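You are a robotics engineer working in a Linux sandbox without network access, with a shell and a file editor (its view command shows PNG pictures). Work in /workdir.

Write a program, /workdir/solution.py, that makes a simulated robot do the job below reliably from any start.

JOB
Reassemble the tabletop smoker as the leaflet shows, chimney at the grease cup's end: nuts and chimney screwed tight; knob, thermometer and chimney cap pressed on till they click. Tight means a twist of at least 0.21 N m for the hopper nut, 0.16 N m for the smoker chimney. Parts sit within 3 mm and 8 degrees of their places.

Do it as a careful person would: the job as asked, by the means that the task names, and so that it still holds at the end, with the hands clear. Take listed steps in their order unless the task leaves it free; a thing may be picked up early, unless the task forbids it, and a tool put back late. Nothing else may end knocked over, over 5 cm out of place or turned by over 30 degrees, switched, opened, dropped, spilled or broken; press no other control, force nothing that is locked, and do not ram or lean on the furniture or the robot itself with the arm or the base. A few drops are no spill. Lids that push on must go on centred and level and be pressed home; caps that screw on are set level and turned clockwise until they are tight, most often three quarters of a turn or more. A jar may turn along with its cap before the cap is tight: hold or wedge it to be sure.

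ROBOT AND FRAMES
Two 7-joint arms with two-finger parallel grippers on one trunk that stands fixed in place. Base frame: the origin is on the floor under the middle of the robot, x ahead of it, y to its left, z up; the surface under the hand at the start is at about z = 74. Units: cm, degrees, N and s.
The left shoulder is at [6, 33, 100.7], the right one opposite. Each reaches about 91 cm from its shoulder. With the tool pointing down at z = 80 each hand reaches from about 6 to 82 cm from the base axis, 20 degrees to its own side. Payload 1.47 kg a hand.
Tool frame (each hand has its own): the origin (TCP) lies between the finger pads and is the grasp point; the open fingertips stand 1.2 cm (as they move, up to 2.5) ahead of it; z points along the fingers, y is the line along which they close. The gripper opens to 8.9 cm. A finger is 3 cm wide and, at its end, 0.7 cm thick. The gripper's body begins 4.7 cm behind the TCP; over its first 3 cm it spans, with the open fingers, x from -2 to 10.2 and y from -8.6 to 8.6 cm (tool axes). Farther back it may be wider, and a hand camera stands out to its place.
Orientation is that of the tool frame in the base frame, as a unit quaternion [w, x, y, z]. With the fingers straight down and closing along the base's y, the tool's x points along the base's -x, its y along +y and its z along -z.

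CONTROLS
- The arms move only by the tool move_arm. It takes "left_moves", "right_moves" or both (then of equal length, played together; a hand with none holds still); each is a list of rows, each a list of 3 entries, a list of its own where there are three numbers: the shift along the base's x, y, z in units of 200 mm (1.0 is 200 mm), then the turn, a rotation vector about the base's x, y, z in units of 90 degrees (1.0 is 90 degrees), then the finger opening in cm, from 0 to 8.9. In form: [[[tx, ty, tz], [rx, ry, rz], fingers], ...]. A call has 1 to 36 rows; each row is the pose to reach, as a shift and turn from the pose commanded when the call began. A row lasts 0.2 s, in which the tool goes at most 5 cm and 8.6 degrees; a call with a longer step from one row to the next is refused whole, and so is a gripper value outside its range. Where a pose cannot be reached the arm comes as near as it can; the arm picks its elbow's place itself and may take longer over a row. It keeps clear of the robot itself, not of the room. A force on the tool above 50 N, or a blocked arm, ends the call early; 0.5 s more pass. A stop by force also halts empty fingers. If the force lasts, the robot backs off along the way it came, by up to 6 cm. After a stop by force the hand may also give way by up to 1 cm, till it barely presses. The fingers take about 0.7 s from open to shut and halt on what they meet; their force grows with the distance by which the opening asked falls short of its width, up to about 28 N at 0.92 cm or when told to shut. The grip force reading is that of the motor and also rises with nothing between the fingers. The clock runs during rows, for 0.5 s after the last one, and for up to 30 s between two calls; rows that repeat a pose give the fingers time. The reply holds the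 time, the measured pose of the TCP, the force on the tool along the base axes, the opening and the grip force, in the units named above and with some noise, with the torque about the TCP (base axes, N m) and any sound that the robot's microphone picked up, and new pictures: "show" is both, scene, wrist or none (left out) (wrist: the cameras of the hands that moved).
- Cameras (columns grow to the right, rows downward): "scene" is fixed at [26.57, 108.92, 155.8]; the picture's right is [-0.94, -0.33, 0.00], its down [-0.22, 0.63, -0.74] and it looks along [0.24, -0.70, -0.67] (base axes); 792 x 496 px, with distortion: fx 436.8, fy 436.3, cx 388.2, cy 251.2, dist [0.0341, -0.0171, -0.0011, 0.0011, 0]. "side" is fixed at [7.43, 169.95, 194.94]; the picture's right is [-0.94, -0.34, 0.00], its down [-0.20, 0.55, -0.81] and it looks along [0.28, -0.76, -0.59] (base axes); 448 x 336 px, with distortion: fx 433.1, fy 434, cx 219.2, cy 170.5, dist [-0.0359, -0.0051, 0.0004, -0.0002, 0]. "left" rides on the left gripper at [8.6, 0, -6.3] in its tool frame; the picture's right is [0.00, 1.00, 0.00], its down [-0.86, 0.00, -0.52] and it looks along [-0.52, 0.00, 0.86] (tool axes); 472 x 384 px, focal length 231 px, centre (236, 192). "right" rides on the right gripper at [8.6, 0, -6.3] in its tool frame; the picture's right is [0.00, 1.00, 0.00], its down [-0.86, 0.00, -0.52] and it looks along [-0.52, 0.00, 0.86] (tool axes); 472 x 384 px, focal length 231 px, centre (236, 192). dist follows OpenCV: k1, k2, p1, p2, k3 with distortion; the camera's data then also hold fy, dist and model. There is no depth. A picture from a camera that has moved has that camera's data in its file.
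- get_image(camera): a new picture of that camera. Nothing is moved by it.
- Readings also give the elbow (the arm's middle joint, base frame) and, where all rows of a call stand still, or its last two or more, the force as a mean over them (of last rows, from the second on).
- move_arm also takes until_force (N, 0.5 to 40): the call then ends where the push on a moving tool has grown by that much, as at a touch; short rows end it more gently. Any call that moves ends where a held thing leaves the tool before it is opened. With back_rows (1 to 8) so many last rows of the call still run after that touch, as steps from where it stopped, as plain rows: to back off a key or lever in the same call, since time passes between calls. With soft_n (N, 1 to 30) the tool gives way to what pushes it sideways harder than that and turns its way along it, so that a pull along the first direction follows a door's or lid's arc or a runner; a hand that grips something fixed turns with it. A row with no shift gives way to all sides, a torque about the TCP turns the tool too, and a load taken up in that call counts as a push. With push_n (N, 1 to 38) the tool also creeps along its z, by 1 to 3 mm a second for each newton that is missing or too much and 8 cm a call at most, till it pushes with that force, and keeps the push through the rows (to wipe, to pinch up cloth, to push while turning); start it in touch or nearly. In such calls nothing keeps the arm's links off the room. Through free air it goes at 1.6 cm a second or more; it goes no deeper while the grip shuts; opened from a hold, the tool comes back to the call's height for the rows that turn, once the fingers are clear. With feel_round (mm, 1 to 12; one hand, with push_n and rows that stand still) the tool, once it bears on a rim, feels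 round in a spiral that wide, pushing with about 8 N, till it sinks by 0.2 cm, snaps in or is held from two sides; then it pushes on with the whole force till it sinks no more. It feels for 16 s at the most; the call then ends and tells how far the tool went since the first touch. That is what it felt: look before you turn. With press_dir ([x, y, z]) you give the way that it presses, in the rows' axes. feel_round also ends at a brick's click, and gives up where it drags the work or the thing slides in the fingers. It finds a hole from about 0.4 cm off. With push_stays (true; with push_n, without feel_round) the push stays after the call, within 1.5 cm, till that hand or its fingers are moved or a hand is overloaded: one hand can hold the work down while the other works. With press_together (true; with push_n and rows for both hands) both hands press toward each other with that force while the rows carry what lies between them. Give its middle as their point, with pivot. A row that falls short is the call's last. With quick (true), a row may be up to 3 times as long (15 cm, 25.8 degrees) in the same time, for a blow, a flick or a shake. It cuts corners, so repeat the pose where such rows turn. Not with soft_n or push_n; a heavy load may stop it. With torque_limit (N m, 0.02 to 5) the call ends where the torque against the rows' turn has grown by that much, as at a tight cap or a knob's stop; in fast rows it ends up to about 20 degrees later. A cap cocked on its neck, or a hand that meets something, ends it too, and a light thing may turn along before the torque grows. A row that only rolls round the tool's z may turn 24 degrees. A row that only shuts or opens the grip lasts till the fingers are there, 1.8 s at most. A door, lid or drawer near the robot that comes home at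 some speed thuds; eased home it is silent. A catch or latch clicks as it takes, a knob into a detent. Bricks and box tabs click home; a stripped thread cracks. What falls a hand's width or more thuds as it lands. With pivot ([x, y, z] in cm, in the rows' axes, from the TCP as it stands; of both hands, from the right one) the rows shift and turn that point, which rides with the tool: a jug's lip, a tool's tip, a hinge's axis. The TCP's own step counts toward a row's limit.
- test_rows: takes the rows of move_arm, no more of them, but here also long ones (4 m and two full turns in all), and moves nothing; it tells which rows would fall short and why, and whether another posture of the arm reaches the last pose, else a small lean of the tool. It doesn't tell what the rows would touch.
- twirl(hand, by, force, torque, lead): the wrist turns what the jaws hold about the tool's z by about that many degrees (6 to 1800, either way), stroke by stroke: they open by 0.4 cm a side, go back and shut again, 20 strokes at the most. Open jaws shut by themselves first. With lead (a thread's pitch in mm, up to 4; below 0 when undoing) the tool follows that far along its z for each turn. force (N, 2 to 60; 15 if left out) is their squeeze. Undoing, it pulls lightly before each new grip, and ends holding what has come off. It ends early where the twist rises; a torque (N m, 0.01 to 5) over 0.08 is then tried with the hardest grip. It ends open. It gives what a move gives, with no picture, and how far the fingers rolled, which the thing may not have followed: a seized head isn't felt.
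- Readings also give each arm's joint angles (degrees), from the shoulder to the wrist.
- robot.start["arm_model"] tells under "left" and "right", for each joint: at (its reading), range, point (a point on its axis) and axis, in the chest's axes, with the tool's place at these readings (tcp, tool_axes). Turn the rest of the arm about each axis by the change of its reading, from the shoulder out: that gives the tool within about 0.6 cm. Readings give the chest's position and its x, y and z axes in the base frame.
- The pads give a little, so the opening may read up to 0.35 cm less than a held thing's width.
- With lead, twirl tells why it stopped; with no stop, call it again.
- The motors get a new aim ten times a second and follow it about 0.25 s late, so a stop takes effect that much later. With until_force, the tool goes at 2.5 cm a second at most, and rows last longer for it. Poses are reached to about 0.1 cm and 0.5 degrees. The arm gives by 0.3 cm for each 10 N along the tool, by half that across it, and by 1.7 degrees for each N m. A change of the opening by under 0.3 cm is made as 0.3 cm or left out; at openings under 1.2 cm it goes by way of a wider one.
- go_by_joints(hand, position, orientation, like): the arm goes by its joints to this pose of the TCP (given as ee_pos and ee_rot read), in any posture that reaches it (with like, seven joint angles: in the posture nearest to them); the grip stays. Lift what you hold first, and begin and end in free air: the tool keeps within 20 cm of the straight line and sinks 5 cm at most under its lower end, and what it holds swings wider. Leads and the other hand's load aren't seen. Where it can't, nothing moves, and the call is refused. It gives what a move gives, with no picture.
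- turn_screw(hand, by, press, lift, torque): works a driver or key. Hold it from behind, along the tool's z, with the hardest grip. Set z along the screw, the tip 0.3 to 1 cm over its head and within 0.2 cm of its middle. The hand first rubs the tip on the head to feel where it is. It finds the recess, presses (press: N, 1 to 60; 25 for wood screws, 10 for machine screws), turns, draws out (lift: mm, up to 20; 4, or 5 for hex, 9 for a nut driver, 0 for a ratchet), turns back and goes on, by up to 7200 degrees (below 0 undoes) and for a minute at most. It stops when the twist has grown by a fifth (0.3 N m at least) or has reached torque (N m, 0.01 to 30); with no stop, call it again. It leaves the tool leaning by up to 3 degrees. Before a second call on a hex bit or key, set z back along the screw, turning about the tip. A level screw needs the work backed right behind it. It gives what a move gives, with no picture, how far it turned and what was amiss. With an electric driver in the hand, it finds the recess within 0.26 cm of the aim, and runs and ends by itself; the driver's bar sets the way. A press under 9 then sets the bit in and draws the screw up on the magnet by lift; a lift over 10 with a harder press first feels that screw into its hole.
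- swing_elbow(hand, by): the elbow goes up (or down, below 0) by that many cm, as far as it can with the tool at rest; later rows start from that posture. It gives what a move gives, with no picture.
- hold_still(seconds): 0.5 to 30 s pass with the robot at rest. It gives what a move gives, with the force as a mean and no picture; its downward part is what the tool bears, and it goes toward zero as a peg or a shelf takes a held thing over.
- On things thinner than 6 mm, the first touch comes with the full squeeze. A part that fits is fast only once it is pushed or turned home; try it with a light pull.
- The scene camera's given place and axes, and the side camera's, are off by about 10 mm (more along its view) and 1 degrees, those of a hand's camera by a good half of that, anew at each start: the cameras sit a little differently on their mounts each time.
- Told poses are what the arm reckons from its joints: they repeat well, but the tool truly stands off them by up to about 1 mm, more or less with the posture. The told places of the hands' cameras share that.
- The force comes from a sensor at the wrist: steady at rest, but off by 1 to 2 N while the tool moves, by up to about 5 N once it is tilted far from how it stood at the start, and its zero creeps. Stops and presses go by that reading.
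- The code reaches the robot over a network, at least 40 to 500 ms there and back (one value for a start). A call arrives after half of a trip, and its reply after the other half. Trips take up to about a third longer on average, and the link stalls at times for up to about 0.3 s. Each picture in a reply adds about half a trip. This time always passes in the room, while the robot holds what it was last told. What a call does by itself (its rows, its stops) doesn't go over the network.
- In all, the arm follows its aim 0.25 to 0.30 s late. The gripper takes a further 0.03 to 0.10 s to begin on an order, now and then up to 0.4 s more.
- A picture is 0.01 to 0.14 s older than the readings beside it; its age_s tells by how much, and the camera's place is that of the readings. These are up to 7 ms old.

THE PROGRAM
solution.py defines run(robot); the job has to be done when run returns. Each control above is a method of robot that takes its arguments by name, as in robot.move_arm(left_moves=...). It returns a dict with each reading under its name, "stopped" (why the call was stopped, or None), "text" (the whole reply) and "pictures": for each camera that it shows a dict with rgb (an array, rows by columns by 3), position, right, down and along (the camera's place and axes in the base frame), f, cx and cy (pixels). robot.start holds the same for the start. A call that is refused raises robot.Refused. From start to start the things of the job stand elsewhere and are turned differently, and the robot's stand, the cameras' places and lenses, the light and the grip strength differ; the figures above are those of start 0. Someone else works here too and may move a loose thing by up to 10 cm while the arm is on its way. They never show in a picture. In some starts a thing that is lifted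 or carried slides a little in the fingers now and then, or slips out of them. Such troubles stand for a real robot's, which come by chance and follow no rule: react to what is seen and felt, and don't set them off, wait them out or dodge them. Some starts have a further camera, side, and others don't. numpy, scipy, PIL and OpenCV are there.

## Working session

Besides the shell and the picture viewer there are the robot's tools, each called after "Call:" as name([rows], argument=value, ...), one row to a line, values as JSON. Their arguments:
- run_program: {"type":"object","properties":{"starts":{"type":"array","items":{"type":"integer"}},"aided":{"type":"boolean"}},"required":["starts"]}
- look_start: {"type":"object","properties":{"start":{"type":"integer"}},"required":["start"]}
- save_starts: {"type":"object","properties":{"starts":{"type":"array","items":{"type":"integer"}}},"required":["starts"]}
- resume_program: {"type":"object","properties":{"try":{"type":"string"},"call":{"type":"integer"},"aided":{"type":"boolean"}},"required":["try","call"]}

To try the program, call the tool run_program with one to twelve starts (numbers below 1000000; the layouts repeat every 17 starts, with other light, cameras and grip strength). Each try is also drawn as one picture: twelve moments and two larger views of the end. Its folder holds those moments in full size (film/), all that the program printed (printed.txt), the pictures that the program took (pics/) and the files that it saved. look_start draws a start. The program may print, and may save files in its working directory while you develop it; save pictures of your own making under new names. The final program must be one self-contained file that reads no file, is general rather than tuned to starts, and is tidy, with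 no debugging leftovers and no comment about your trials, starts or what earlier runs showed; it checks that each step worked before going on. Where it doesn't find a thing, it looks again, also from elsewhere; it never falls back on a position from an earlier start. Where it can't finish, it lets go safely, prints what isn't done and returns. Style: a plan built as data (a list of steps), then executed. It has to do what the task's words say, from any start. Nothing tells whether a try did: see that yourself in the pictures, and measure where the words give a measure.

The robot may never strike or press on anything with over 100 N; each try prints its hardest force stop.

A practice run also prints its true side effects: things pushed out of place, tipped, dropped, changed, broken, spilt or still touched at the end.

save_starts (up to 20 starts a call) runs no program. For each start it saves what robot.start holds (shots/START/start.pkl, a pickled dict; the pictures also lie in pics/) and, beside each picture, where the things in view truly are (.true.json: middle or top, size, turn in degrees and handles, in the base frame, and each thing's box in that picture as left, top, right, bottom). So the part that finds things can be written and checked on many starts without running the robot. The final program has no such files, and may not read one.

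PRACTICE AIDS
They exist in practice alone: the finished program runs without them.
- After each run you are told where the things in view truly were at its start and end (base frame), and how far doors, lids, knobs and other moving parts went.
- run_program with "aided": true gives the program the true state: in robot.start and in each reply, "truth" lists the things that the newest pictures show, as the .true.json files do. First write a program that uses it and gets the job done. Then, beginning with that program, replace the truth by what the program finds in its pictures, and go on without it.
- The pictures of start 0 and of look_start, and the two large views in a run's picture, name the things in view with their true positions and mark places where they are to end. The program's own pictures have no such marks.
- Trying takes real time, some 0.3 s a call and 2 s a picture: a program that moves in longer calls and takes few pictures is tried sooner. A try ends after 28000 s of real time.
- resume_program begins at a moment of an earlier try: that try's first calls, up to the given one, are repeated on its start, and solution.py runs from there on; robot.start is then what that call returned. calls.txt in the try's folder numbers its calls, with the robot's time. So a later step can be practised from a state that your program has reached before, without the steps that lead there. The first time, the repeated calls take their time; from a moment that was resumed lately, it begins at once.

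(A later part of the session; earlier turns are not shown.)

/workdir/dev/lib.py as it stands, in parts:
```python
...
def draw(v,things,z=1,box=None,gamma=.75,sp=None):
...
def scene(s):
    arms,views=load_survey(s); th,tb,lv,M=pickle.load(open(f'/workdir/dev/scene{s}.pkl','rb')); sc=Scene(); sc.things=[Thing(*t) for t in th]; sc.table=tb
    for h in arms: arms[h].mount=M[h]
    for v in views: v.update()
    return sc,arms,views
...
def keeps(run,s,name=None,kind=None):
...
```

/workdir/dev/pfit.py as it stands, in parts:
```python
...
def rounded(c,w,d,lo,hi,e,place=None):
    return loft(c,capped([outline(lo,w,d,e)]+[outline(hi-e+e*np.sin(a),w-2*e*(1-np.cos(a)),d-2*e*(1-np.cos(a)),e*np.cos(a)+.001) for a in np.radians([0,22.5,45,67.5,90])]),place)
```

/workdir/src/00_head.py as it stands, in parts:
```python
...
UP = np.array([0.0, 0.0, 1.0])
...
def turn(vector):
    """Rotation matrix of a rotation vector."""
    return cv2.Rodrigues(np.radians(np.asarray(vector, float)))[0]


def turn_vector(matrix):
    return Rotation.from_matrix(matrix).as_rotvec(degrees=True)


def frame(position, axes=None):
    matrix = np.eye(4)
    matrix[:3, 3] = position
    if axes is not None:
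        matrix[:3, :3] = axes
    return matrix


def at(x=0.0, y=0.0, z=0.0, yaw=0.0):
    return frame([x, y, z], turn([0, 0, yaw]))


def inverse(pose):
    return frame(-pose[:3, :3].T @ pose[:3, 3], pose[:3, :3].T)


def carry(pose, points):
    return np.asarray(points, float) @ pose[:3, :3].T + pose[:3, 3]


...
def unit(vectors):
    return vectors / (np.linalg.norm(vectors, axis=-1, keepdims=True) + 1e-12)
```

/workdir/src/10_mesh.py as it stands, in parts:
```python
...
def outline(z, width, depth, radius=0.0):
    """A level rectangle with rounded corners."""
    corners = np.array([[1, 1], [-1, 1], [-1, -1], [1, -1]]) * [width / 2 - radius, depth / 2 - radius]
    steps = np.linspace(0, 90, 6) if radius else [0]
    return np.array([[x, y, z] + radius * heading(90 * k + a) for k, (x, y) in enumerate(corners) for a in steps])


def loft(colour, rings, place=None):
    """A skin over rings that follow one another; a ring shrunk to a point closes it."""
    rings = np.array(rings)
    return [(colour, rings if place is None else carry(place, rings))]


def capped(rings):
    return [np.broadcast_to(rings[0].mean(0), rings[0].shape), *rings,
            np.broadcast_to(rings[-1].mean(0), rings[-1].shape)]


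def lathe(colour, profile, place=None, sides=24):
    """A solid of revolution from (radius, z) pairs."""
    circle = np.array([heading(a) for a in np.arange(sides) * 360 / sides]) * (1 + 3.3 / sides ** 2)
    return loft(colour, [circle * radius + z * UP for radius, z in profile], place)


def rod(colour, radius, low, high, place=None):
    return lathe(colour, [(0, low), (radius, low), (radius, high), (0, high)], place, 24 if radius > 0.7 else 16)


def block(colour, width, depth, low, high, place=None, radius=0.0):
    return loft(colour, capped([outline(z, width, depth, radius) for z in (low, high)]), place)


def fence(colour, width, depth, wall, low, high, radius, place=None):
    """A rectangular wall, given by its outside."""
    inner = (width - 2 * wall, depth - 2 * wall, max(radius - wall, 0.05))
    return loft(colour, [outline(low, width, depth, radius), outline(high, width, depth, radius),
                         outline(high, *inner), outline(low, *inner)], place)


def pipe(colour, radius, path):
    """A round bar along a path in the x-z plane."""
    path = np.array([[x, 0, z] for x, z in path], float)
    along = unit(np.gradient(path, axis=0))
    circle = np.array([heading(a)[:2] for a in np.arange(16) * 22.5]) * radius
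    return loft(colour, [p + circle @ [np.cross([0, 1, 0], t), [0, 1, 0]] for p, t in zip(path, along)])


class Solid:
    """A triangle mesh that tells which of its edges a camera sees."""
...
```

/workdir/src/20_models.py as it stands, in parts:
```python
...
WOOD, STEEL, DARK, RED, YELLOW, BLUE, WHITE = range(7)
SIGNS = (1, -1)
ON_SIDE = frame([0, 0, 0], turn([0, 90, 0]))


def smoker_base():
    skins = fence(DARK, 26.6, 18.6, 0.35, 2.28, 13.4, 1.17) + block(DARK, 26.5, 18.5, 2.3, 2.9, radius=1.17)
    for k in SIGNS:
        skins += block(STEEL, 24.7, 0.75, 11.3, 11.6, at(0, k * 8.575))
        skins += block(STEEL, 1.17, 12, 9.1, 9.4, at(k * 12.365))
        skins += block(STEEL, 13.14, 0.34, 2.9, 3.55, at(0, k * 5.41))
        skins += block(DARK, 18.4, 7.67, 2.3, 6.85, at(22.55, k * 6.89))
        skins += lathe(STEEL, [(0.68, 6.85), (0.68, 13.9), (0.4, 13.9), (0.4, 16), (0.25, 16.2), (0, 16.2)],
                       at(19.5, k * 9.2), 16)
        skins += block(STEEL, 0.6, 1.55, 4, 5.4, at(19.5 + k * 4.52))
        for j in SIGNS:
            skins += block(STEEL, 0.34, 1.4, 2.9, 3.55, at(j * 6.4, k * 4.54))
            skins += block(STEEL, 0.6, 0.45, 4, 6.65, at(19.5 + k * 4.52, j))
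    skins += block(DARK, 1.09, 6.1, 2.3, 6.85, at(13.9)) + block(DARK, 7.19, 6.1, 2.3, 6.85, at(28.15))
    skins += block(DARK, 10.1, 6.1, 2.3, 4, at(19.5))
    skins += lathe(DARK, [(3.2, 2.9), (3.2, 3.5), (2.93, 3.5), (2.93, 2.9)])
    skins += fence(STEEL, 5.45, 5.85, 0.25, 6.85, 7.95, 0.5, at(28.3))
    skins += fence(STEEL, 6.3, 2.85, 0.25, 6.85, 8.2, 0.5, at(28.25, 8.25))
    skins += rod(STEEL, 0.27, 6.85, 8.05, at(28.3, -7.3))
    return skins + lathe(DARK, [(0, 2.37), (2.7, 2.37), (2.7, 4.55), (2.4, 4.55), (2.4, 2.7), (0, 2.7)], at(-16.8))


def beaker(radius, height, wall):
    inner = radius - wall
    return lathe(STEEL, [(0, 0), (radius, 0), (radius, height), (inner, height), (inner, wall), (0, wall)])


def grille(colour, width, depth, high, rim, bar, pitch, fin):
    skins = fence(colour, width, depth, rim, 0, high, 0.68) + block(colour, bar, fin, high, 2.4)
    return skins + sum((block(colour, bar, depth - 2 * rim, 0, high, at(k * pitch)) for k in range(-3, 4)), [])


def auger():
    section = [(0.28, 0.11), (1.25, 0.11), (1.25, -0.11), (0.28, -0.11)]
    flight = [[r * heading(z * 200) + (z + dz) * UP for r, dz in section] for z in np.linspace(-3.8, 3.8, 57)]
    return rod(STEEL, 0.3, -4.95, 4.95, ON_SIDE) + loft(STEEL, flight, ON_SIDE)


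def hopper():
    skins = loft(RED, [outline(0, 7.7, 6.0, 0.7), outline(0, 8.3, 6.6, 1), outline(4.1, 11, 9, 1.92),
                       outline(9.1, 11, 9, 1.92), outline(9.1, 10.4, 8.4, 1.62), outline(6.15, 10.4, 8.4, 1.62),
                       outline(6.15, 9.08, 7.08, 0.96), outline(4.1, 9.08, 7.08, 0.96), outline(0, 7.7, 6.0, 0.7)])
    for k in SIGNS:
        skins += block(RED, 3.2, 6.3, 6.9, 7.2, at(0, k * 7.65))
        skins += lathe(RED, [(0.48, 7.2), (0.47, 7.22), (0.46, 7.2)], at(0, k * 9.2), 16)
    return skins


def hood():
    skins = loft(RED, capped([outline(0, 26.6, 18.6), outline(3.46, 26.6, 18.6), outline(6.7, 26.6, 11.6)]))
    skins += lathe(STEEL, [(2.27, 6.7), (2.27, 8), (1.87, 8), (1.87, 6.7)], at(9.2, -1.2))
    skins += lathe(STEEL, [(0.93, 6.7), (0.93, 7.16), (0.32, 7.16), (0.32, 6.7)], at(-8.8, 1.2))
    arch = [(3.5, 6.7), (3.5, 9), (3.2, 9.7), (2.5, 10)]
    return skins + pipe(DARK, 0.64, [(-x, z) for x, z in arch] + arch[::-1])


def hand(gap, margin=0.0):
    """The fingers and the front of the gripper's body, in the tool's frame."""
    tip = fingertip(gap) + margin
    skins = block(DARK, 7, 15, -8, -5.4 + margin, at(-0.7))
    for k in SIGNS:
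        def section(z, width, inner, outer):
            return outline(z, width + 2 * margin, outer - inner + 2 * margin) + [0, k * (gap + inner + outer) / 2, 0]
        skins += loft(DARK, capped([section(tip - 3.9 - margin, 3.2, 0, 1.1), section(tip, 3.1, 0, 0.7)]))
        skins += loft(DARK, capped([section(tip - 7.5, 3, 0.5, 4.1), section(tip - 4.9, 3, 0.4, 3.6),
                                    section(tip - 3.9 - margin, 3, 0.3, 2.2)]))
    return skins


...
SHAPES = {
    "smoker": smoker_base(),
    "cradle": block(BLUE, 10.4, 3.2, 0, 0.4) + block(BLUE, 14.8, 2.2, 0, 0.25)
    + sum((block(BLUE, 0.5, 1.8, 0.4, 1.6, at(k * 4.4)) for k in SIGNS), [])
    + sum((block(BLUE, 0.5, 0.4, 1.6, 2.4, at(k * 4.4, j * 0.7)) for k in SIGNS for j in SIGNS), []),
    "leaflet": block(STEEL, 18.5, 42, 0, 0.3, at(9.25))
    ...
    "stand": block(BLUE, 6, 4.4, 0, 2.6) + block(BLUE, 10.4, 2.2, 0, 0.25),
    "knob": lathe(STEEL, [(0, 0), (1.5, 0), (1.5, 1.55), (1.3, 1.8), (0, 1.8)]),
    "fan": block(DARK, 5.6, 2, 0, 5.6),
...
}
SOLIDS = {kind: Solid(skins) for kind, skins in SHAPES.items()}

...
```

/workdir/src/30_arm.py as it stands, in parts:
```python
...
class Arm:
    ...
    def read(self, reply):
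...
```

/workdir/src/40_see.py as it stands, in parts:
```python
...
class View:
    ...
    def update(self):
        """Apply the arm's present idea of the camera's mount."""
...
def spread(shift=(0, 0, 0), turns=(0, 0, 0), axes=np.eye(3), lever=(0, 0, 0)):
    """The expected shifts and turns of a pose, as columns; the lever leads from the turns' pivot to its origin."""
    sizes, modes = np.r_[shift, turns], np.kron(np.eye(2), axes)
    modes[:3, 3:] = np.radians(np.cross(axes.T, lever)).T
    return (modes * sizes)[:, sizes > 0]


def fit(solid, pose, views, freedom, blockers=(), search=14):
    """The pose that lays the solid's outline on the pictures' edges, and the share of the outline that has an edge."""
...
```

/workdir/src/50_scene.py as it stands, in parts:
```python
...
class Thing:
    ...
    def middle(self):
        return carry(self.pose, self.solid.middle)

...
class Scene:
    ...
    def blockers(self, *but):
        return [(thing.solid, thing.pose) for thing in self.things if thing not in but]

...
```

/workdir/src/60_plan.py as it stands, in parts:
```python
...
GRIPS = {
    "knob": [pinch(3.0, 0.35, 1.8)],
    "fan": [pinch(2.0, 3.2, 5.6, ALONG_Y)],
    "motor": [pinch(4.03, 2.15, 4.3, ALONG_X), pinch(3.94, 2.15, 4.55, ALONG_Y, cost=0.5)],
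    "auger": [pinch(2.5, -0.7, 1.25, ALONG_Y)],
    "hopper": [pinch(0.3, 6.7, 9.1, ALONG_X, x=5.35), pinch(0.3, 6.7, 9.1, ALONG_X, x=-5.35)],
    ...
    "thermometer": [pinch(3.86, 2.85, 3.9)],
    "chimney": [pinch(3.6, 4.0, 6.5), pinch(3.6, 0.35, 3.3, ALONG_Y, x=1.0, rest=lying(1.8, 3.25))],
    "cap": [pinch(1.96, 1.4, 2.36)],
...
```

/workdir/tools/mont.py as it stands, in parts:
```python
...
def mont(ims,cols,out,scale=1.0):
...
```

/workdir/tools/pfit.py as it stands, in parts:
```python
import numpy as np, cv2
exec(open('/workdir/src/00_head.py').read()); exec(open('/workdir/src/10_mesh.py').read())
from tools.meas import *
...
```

View /workdir/v/a.png

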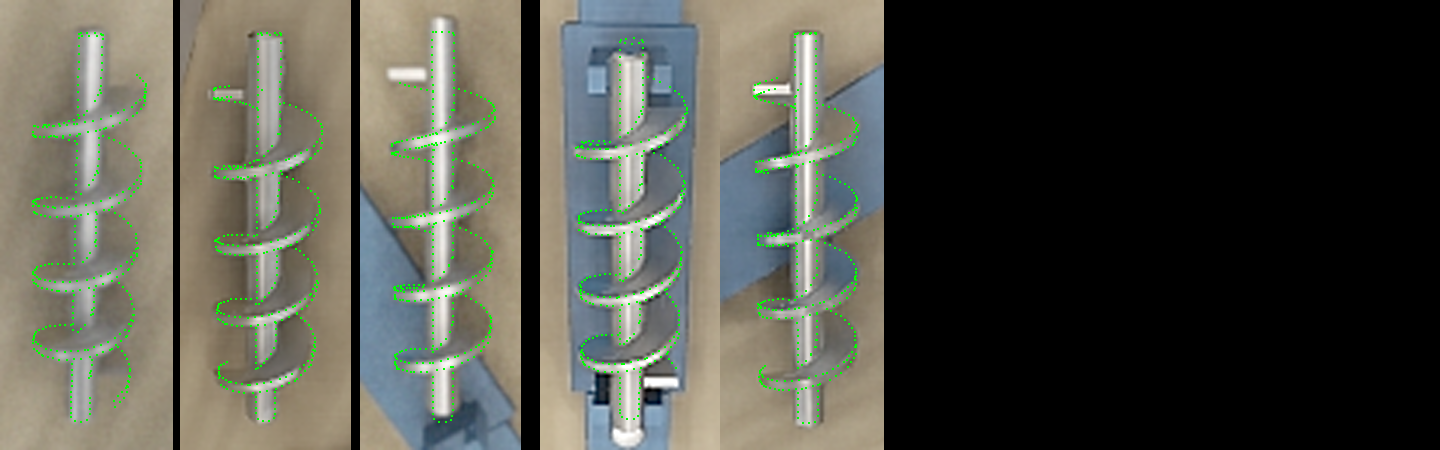

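```bash
cd /workdir; python - <<'E'
s=open('src/10_mesh.py').read()
s=s.replace('''def fence(''','''def cushion(colour, width, depth, low, high, radius):
    """A block whose upright and upper edges are rounded."""
    rings = [outline(high - radius * (1 - sine), width - 2 * radius * (1 - cosine), depth - 2 * radius * (1 - cosine),
                     radius * cosine + 0.001) for cosine, sine, _ in map(heading, np.linspace(0, 90, 5))]
    return loft(colour, capped([outline(low, width, depth, radius)] + rings))


def fence(''',1).rstrip()+'\n'
open('src/10_mesh.py','w').write(s)
s=open('src/20_models.py').read()
def rep(a,b):
    global s
    assert a in s,a
    s=s.replace(a,b)
rep('fence(DARK, 26.6, 18.6, 0.35, 2.28, 13.4, 1.17)','fence(DARK, 26.62, 18.62, 0.36, 2.28, 13.44, 1.17)')
rep('block(STEEL, 1.17, 12, 9.1, 9.4, at(k * 12.365))','block(STEEL, 1.1, 12, 9.2, 9.5, at(k * 12.4))')
rep('0.34, 2.9, 3.55, at(0, k * 5.41)','0.34, 2.9, 3.6, at(0, k * 5.4)')
rep('1.4, 2.9, 3.55,','1.4, 2.9, 3.6,')
rep('[(3.2, 2.9), (3.2, 3.5), (2.93, 3.5), (2.93, 2.9)]','[(3.15, 2.9), (3.15, 3.5), (2.9, 3.5), (2.9, 2.9)]')
rep('fence(STEEL, 6.3, 2.85, 0.25, 6.85, 8.2, 0.5, at(28.25, 8.25))','fence(STEEL, 6.42, 2.8, 0.25, 6.85, 8.17, 0.5, at(28.3, 8.2))')
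rep('k * 4.52','k * 4.5')
rep('''    section = [(0.28, 0.11), (1.25, 0.11), (1.25, -0.11), (0.28, -0.11)]''','''    section = [(0.28, 0.11), (1.24, 0.11), (1.24, -0.11), (0.28, -0.11)]''')
rep('''    return rod(STEEL, 0.3, -4.95, 4.95, ON_SIDE) + loft(STEEL, flight, ON_SIDE)''','''    return SHAFT + loft(STEEL, flight, ON_SIDE)''')
rep('''ON_SIDE = frame([0, 0, 0], turn([0, 90, 0]))
''','''ON_SIDE = frame([0, 0, 0], turn([0, 90, 0]))
SHAFT = rod(STEEL, 0.32, -4.93, 4.93, ON_SIDE)
''')
a=s.index('def hopper'); b=s.index('def hand(')
s=s[:a]+'''def hopper():
    skins = loft(RED, [outline(0, 7.7, 6.0, 0.7), outline(0, 8.3, 6.6, 1), outline(4.05, 11.02, 9, 1.9),
                       outline(9, 11.02, 9, 1.9), outline(9, 10.38, 8.4, 1.6), outline(6.07, 10.38, 8.4, 1.6),
                       outline(6.07, 9.14, 7.25, 0.96), outline(4.05, 9.14, 7.25, 0.96)])
    for k in SIGNS:
        skins += block(RED, 3.18, 6.3, 6.57, 7.04, at(0, k * 7.65))
        skins += lathe(RED, [(0.5, 7.04), (0.49, 7.06), (0.48, 7.04)], at(0, k * 9.2), 16)
    return skins


def hood():
    skins = loft(RED, capped([outline(0.5, 26.56, 18.56), outline(3.48, 26.56, 18.56), outline(6.68, 26.56, 11.63)]))
    skins += lathe(STEEL, [(2.28, 6.68), (2.28, 7.95), (1.85, 7.95), (1.85, 6.68)], at(9.2, -1.2))
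    skins += lathe(STEEL, [(0.92, 6.68), (0.92, 7.08), (0.28, 7.08), (0.28, 6.68)], at(-8.8, 1.2))
    arch = [(3.5, 6.68), (3.5, 9), (3.2, 9.7), (2.5, 10)]
    return skins + pipe(DARK, 0.66, [(-x, z) for x, z in arch] + arch[::-1])


'''+s[b:]
a=s.index('    "knob": lathe'); b=s.index('SOLIDS = ')
s=s[:a]+'''    "knob": lathe(STEEL, [(0, 0), (1.48, 0), (1.48, 1.5), (1.29, 1.75), (0, 1.75)]),
    "fan": cushion(DARK, 5.55, 1.96, 0, 5.55, 0.15),
    "motor": block(STEEL, 4.62, 5.02, 0, 1.76) + block(DARK, 3.95, 2.32, 1.76, 4.35)
    + cushion(YELLOW, 2.18, 3.75, 2.2, 4.52, 0.3),
    "auger": auger(),
    "hopper": hopper(),
    "nut": lathe(YELLOW, [(0.43, 0), (1, 0), (1, 0.36), (1.46, 0.36), (1.46, 1.41), (0.43, 1.41), (0.43, 0)]),
    "guard": grille(STEEL, 9.46, 7.45, 0.3, 0.52, 0.35, 1.18, 3.2),
    "cover": block(RED, 11.2, 9.2, 0.5, 0.75, radius=2)
    + lathe(DARK, [(0.9, 0.75), (0.9, 1.85), (1.19, 1.85), (1.19, 2.88), (0, 2.88)]),
    "cup": beaker(2.2, 4.76, 0.2),
    "pot": beaker(2.8, 3.6, 0.2),
    "plate": lathe(DARK, [(0, 0), (2.43, 0), (2.43, 0.32), (0.5, 0.32), (0.5, 3.9), (0, 3.9)]),
    "baffle": block(STEEL, 11.94, 9.92, 4.68, 4.88) + block(STEEL, 4, 0.26, 4.88, 6.25)
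    + sum((block(STEEL, 11.94, 0.2, 0, 4.68, at(0, k * 4.86)) for k in SIGNS), []),
    "pan": fence(STEEL, 25.25, 15.55, 0.2, 0, 0.88, 0.82) + block(STEEL, 25.15, 15.45, 0, 0.26, radius=0.82)
    + block(STEEL, 6, 0.28, 0.26, 1.85),
    "grate": grille(DARK, 12.6, 17.5, 0.45, 0.55, 0.4, 1.57, 3.4),
    "hood": hood(),
    "thermometer": lathe(WHITE, [(0, 0), (0.25, 0), (0.25, 2.8), (2.1, 2.8), (2.1, 3.6), (1.92, 3.88), (0, 3.88)]),
    "chimney": lathe(STEEL, [(1.5, 0), (1.8, 0), (1.8, 6.55), (1.5, 6.55), (1.5, 0)])
    + lathe(STEEL, [(0, 6.5), (0.6, 6.5), (0.6, 7.2), (0.29, 7.2), (0.29, 8.46), (0, 8.46)], sides=16),
    "cap": lathe(DARK, [(0, 0), (2.61, 0), (2.61, 0.12), (1, 1.2), (1, 2.36), (0, 2.36)]),
}
SOLIDS = {kind: Solid(skins) for kind, skins in {**SHAPES, "shaft": SHAFT}.items()}


def toppled(angle, kind, yaw=0):
    """A part tipped over by this angle, with its middle over the origin and its lowest point at height 0."""
    pose = frame([0, 0, 0], turn([0, angle, 0])) @ at(yaw=yaw) @ at(z=-SOLIDS[kind].middle[2])
    return at(z=-carry(pose, SOLIDS[kind].vertices)[:, 2].min()) @ pose


# How each thing may rest on the table, and after how many degrees of yaw it looks the same (0: always).
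UPRIGHT = np.eye(4)
RESTS = {kind: [(UPRIGHT, 180)] for kind in SHAPES}
RESTS.update({kind: [(UPRIGHT, 0)] for kind in ("knob", "nut", "cup", "pot", "plate", "thermometer", "cap")})
RESTS.update({kind: [(UPRIGHT, 360)] for kind in ("smoker", "hood")})
RESTS["leaflet"] = [(at(yaw=-40), 80)]
RESTS["chimney"] = [(UPRIGHT, 0), (toppled(90, "chimney"), 360)]
RESTS["auger"] = [(frame([0, 0, 1.55], turn([roll, 0, 0])), 180) for roll in (0, 120, 240)]
# Further ways in which a part may lie after a fall.
FALLEN = {kind: [(toppled(90, kind), 360)] for kind in ("cup", "pot", "knob", "nut")}
FALLEN.update({kind: [(toppled(angle, kind), 360)] for kind, angle in (("thermometer", 56), ("plate", 117), ("cap", 124))})
FALLEN["fan"] = [(toppled(90, "fan", 90), 90)]
FALLEN["motor"] = [(toppled(90, "motor", yaw), 360) for yaw in (0, 90)]
'''
open('src/20_models.py','w').write(s)
E
sed -i 's/lying(1.8, 3.25)/RESTS["chimney"][1][0]/g' src/60_plan.py
cat > dev/t.py <<'E'
from dev.lib import *
np.set_printoptions(suppress=True,linewidth=200,precision=2)
import collections
D=collections.defaultdict(list)
for s in (0,1,4,5,9,10):
    ref=None
    for K in keeps('012',s,'grip,seat,down'):
        t=K.thing; S=t.solid; B=K.scene.blockers(t)
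        for j,v in enumerate(K.views):
            if v.gap<max(GRIPS[t.kind][0].width-1,.1) and t.kind not in('motor',): continue
            pose=v.tool@(K.hold if K.name=='grip' else ref); pad=carry(v.tool,1.3*UP)
            down=-UP-v.tool[:3,1]*(-UP@v.tool[:3,1])
            fr=np.c_[np.r_[.25*unit(down),0,0,0],spread((0,.03,0),(.5,3,.5),v.tool[:3,:3],pose[:3,3]-pad)]
            p,e=fit(S,pose,[v],fr,B)
            ch=inverse(v.tool)@p@inverse(pose)@v.tool
            if K.name=='grip': ref=inverse(v.tool)@p; txt='|%d: %.1f '%(s,e)
            else: txt='%.1f(%.2f,%.0f)'%(e,(carry(ch,1.3*UP)-1.3*UP)[2],turn_vector(ch[:3,:3])[1])
            D[t.kind].append(txt.replace('0.','.'))
for k,v in D.items(): print(k,''.join(v))
E
python -m dev.t
```

```text
knob |0: .6 .8(-.06,0).7(-.05,-0)|1: .6 .7(.01,-0).7(-.03,-1)|4: .7 .8(.01,0).7(-.05,0)|5: .6 .6(.09,-1).6(.09,-1)|9: .7 .8(.01,0).7(.02,0)|10: .7 .8(-.03,0).7(-.01,-0)
fan |0: .6 |1: .3 .2(.04,1).4(-.00,1)|4: .7 .7(-.02,-0).7(-.23,6)|5: .7 .5(.04,0).5(-.30,8)|9: .7 .9(.04,0).7(.02,1)|10: .5 .6(-.07,1).6(-.13,2)
motor |0: .4 .5(.30,0).5(.34,0)|1: .1 |1: .1 |1: .2 |1: .2 |1: .0 |1: .5 .5(.01,-0).6(-.04,0)|4: .6 .5(.04,-0).6(.09,1)|5: .5 .5(.39,-0).5(.45,1)|9: .7 .7(.02,-4).7(.03,-2)|10: .8 .8(.03,0).8(.03,0)
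hopper |0: .6 .6(.01,0).6(.05,0)|1: .4 |1: .4 |1: .4 |1: .4 |1: .4 |1: .4 |4: .6 .6(.15,0).6(.17,0)|5: .5 .5(.06,0).5(-.03,-0)|9: .6 .6(.01,0).6(.03,0)|10: .6 .6(-.01,0).6(.03,0)
nut |0: .6 .7(-.00,0).7(-.01,-0)|0: .7 |1: .8 .8(-.09,-1).8(-.11,-1)|1: .8 .7(-.09,0).7(-.07,0)|4: .8 .8(-.02,-0).8(-.04,0)|4: .8 .7(-.01,0).7(-.04,0)|5: .7 .7(-.05,-0).7(-.03,-1)|5: .8 .7(.05,1).7(.02,1)|9: .8 .8(.05,-0).8(.04,-0)|9: .8 .8(.09,-0).8(.03,-0)|10: .7 .7(-.11,1).7(-.09,1)|10: .8 .8(-.03,0).8(-.03,0)
guard |0: .6 .7(.03,0).7(.03,0)|1: .7 .7(-.04,-0).7(-.06,-0)|4: .6 .7(-.02,-0).7(-.03,0)|5: .6 .7(-.01,-0).6(-.04,0)|9: .7 .7(-.03,-0).7(-.00,-0)|10: .6 .7(-.03,-0).7(-.00,-0)
cover |0: .8 .8(-.05,-1).9(-.02,-1)|1: .6 .6(.03,-0).6(.02,0)|4: .6 .5(-.01,-0).5(-.07,0)|5: .5 |9: .7 .7(-.03,0).7(-.10,0)|10: .6 .7(-.04,-0).6(.02,-0)
cup |0: .5 .5(.04,1).6(.01,1)|1: .5 .6(-.08,-1).6(-.07,-0)|4: .6 .5(-.10,-1).6(-.07,0)|5: .4 .6(.07,-5).6(.05,-5)|9: .4 .5(.14,-3).5(.10,-2)|10: .7 .7(.11,-0).7(.10,-0)
pot |0: .5 .5(.09,-0).6(.05,-0)|1: .4 .4(-.14,-1).5(-.12,-2)|4: .5 .5(-.05,0).6(-.04,0)|5: .5 |9: .5 .5(-.00,0).5(-.01,0)|10: .5 .5(-.12,-2).6(-.16,-3)
plate |0: .7 .5(-.08,-0).6(.09,5)|1: .7 .5(-.20,1).5(-.04,-0)|4: .7 .5(-.11,-0).6(-.02,-1)|5: .6 .5(-.01,-0).6(.03,-0)|9: .6 .4(-.09,2).5(-.03,0)|10: .7 .6(.05,1).5(.07,1)
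baffle |0: .6 .6(-.02,-1).5(-.07,-0)|1: .5 .5(-.08,0).5(-.08,-0)|4: .6 .7(-.06,-0).7(-.10,-0)|5: .4 .4(-.04,-0).5(-.01,-0)|9: .5 .5(-.10,-0).5(-.14,-1)|10: .7 .5(-.03,1).5(-.07,0)
pan |0: .6 .6(.01,0).6(-.02,0)|1: .4 .3(-.02,0).5(-.00,0)|4: .6 .5(-.05,-0).6(-.03,-0)|5: .4 .5(.03,-0).5(-.02,-0)|9: .5 .4(.09,0).5(.07,0)|10: .8 .6(.10,0).6(.06,-0)
grate |0: .8 .7(-.01,-0).8(-.03,-0)|0: .8 .8(-.01,-0).8(-.00,0)|1: .7 .6(-.01,-2).7(-.01,-2)|1: .7 |4: .8 .7(-.02,-0).7(.01,-0)|4: .8 .7(.01,0).8(.00,0)|5: .7 .6(-.01,0).7(-.00,0)|5: .7 |9: .7 .7(.02,0).7(.00,0)|9: .8 .7(-.02,-0).7(.03,-0)|10: .8 .7(-.00,0).7(-.01,-0)|10: .7 .7(-.04,-0).7(-.01,-0)
hood |0: .6 .3(-.05,10).2(-.38,4)|1: .6 .5(.23,10).5(.22,10)|4: .6 .7(-.00,-0).7(-.00,-0)|9: .6 .2(-.19,1).2(-.23,1)|10: .8 .7(.01,0).7(.02,0)
chimney |0: .5 .6(.13,2).6(.12,2)|0: .5 .6(.02,-0).6(.06,0)|1: .5 .6(-.05,-0).6(-.06,-0)|1: .5 .5(.00,-0).5(.02,0)|9: .5 .6(.03,0).6(.01,1)|9: .4 .5(.02,-0).5(-.01,-0)|10: .7 .7(-.04,0).7(.01,0)|10: .7 .7(-.08,-0).7(-.06,-0)
cap |0: .7 .7(.05,0).7(.14,1)|1: .5 .6(.00,-0).5(.02,-2)|9: .6 .7(-.01,-4).5(.01,-4)|10: .7 .6(.04,1).5(.05,1)
auger |1: .4 .5(-.04,0).4(-.03,0)|4: .6 .6(.01,-0).5(.05,-1)|5: .4 .4(.12,-0).5(.07,-0)|9: .5 .5(-.08,1).3(.05,-1)|10: .5 .5(-.03,-0).6(-.03,0)
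thermometer |9: .4 |9: .4 |9: .4 |9: .4 |9: .4 |10: .6 .6(-.04,0).7(-.02,0)
```

```bash
cd /workdir; cat > dev/t.py <<'E'
from dev.lib import *
np.set_printoptions(suppress=True,linewidth=200,precision=2)
ims=[]
for s in (0,1,4,9,10):
    L=[x for x in read(f'/workdir/runs/012_start{s}') if x[0]!='keep']
    for kind in ('hood','pan','hopper','grate','motor','baffle'):
      for G,S in list(zip(keeps('012',s,'grip',kind)[-1:],keeps('012',s,'seat',kind)[-1:])):
        h=G.views[0].arm.side; v=G.views[0]; d0=L[G.n][2]; d1=L[G.n+1][2]; d2=L[S.n][2]
        F=np.array(d2[h+'_mean force'])-d0[h+'_mean force']; P=v.tool@G.hold
        T1=np.array(d1[h+'_wrist_torque'])-d0[h+'_wrist_torque']; F1=np.array(d1[h+'_wrist_force'])-d0[h+'_mean force']
        c=np.array([-T1[1],T1[0],0])/F1[2]*100
        if kind=='hood' or s==10: print(s,kind,h,'W',F,F1,'tcp in part',inverse(G.hold)[:3,3],'toolz',inverse(G.hold)[:3,2],'cog',carry(inverse(P),v.tool[:3,3]+c)[:2],'gap',d1[h+'_opening'],d1[h+'_gripper_force'])
        if kind=='hood': ims+=[draw(w,[(G.thing.solid,w.tool@G.hold)],.6) for w in (v,S.views[-1])]
mont(ims[::2]+ims[1::2],5,'v/a.png')
E
python -m dev.t
```

```text
0 hood left W [ 0.25 -0.34 -6.9 ] [-0.42 -0.26 -7.45] tcp in part [ 0.66 -0.44 11.21] toolz [-0.62  0.27 -0.74] cog [0.25 1.04] gap 1.41 27.6
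1 hood left W [ 0.62 -1.78 -7.32] [ 0.29 -1.04 -6.84] tcp in part [ 0.66  0.   11.29] toolz [-0.62 -0.   -0.79] cog [-1.31  0.58] gap 1.4 27.6
4 hood left W [ 0.51 -0.48 -7.53] [ 0.18 -0.41 -7.28] tcp in part [-0.    0.3  10.84] toolz [ 0.   -0.34 -0.94] cog [ 1.25 -0.79] gap 1.36 24.9
9 hood left W [-1.32 -0.33 -6.88] [-0.24 -0.06 -7.15] tcp in part [-0.   -0.3  10.84] toolz [-0.    0.34 -0.94] cog [-1.06 -1.18] gap 1.36 27.7
10 hood left W [ 0.83 -0.62 -7.73] [ 0.57 -0.98 -7.63] tcp in part [ 0.39  0.   11.25] toolz [-0.34  0.   -0.94] cog [ 1.04 -0.12] gap 1.4 28.3
10 pan left W [ 0.41 -0.02 -4.12] [ 0.1  -0.08 -4.2 ] tcp in part [0. 0. 3.] toolz [ 0.  0. -1.] cog [-0.32  0.93] gap 0.39 25.9
10 hopper right W [ 0.67  0.05 -4.08] [ 0.57 -0.17 -4.19] tcp in part [-5.35  0.    9.15] toolz [ 0.  0. -1.] cog [-2.26  2.64] gap 0.23 25.0
10 grate right W [ 0.13 -0.1  -4.45] [ 0.35  0.15 -4.46] tcp in part [0.   0.56 3.58] toolz [-0.   -0.5  -0.87] cog [-1.05  2.03] gap 0.39 26.9
10 motor left W [-0.34  0.41 -3.95] [-0.29 -0.21 -4.05] tcp in part [ 0.58 -0.    4.96] toolz [-0.62  0.   -0.79] cog [0.51 0.24] gap 3.8 28.2
10 baffle left W [ 0.06 -0.04 -3.27] [-0.12 -0.11 -3.58] tcp in part [0.   0.   7.55] toolz [ 0.  0. -1.] cog [-5.06  2.53] gap 0.39 25.9
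```

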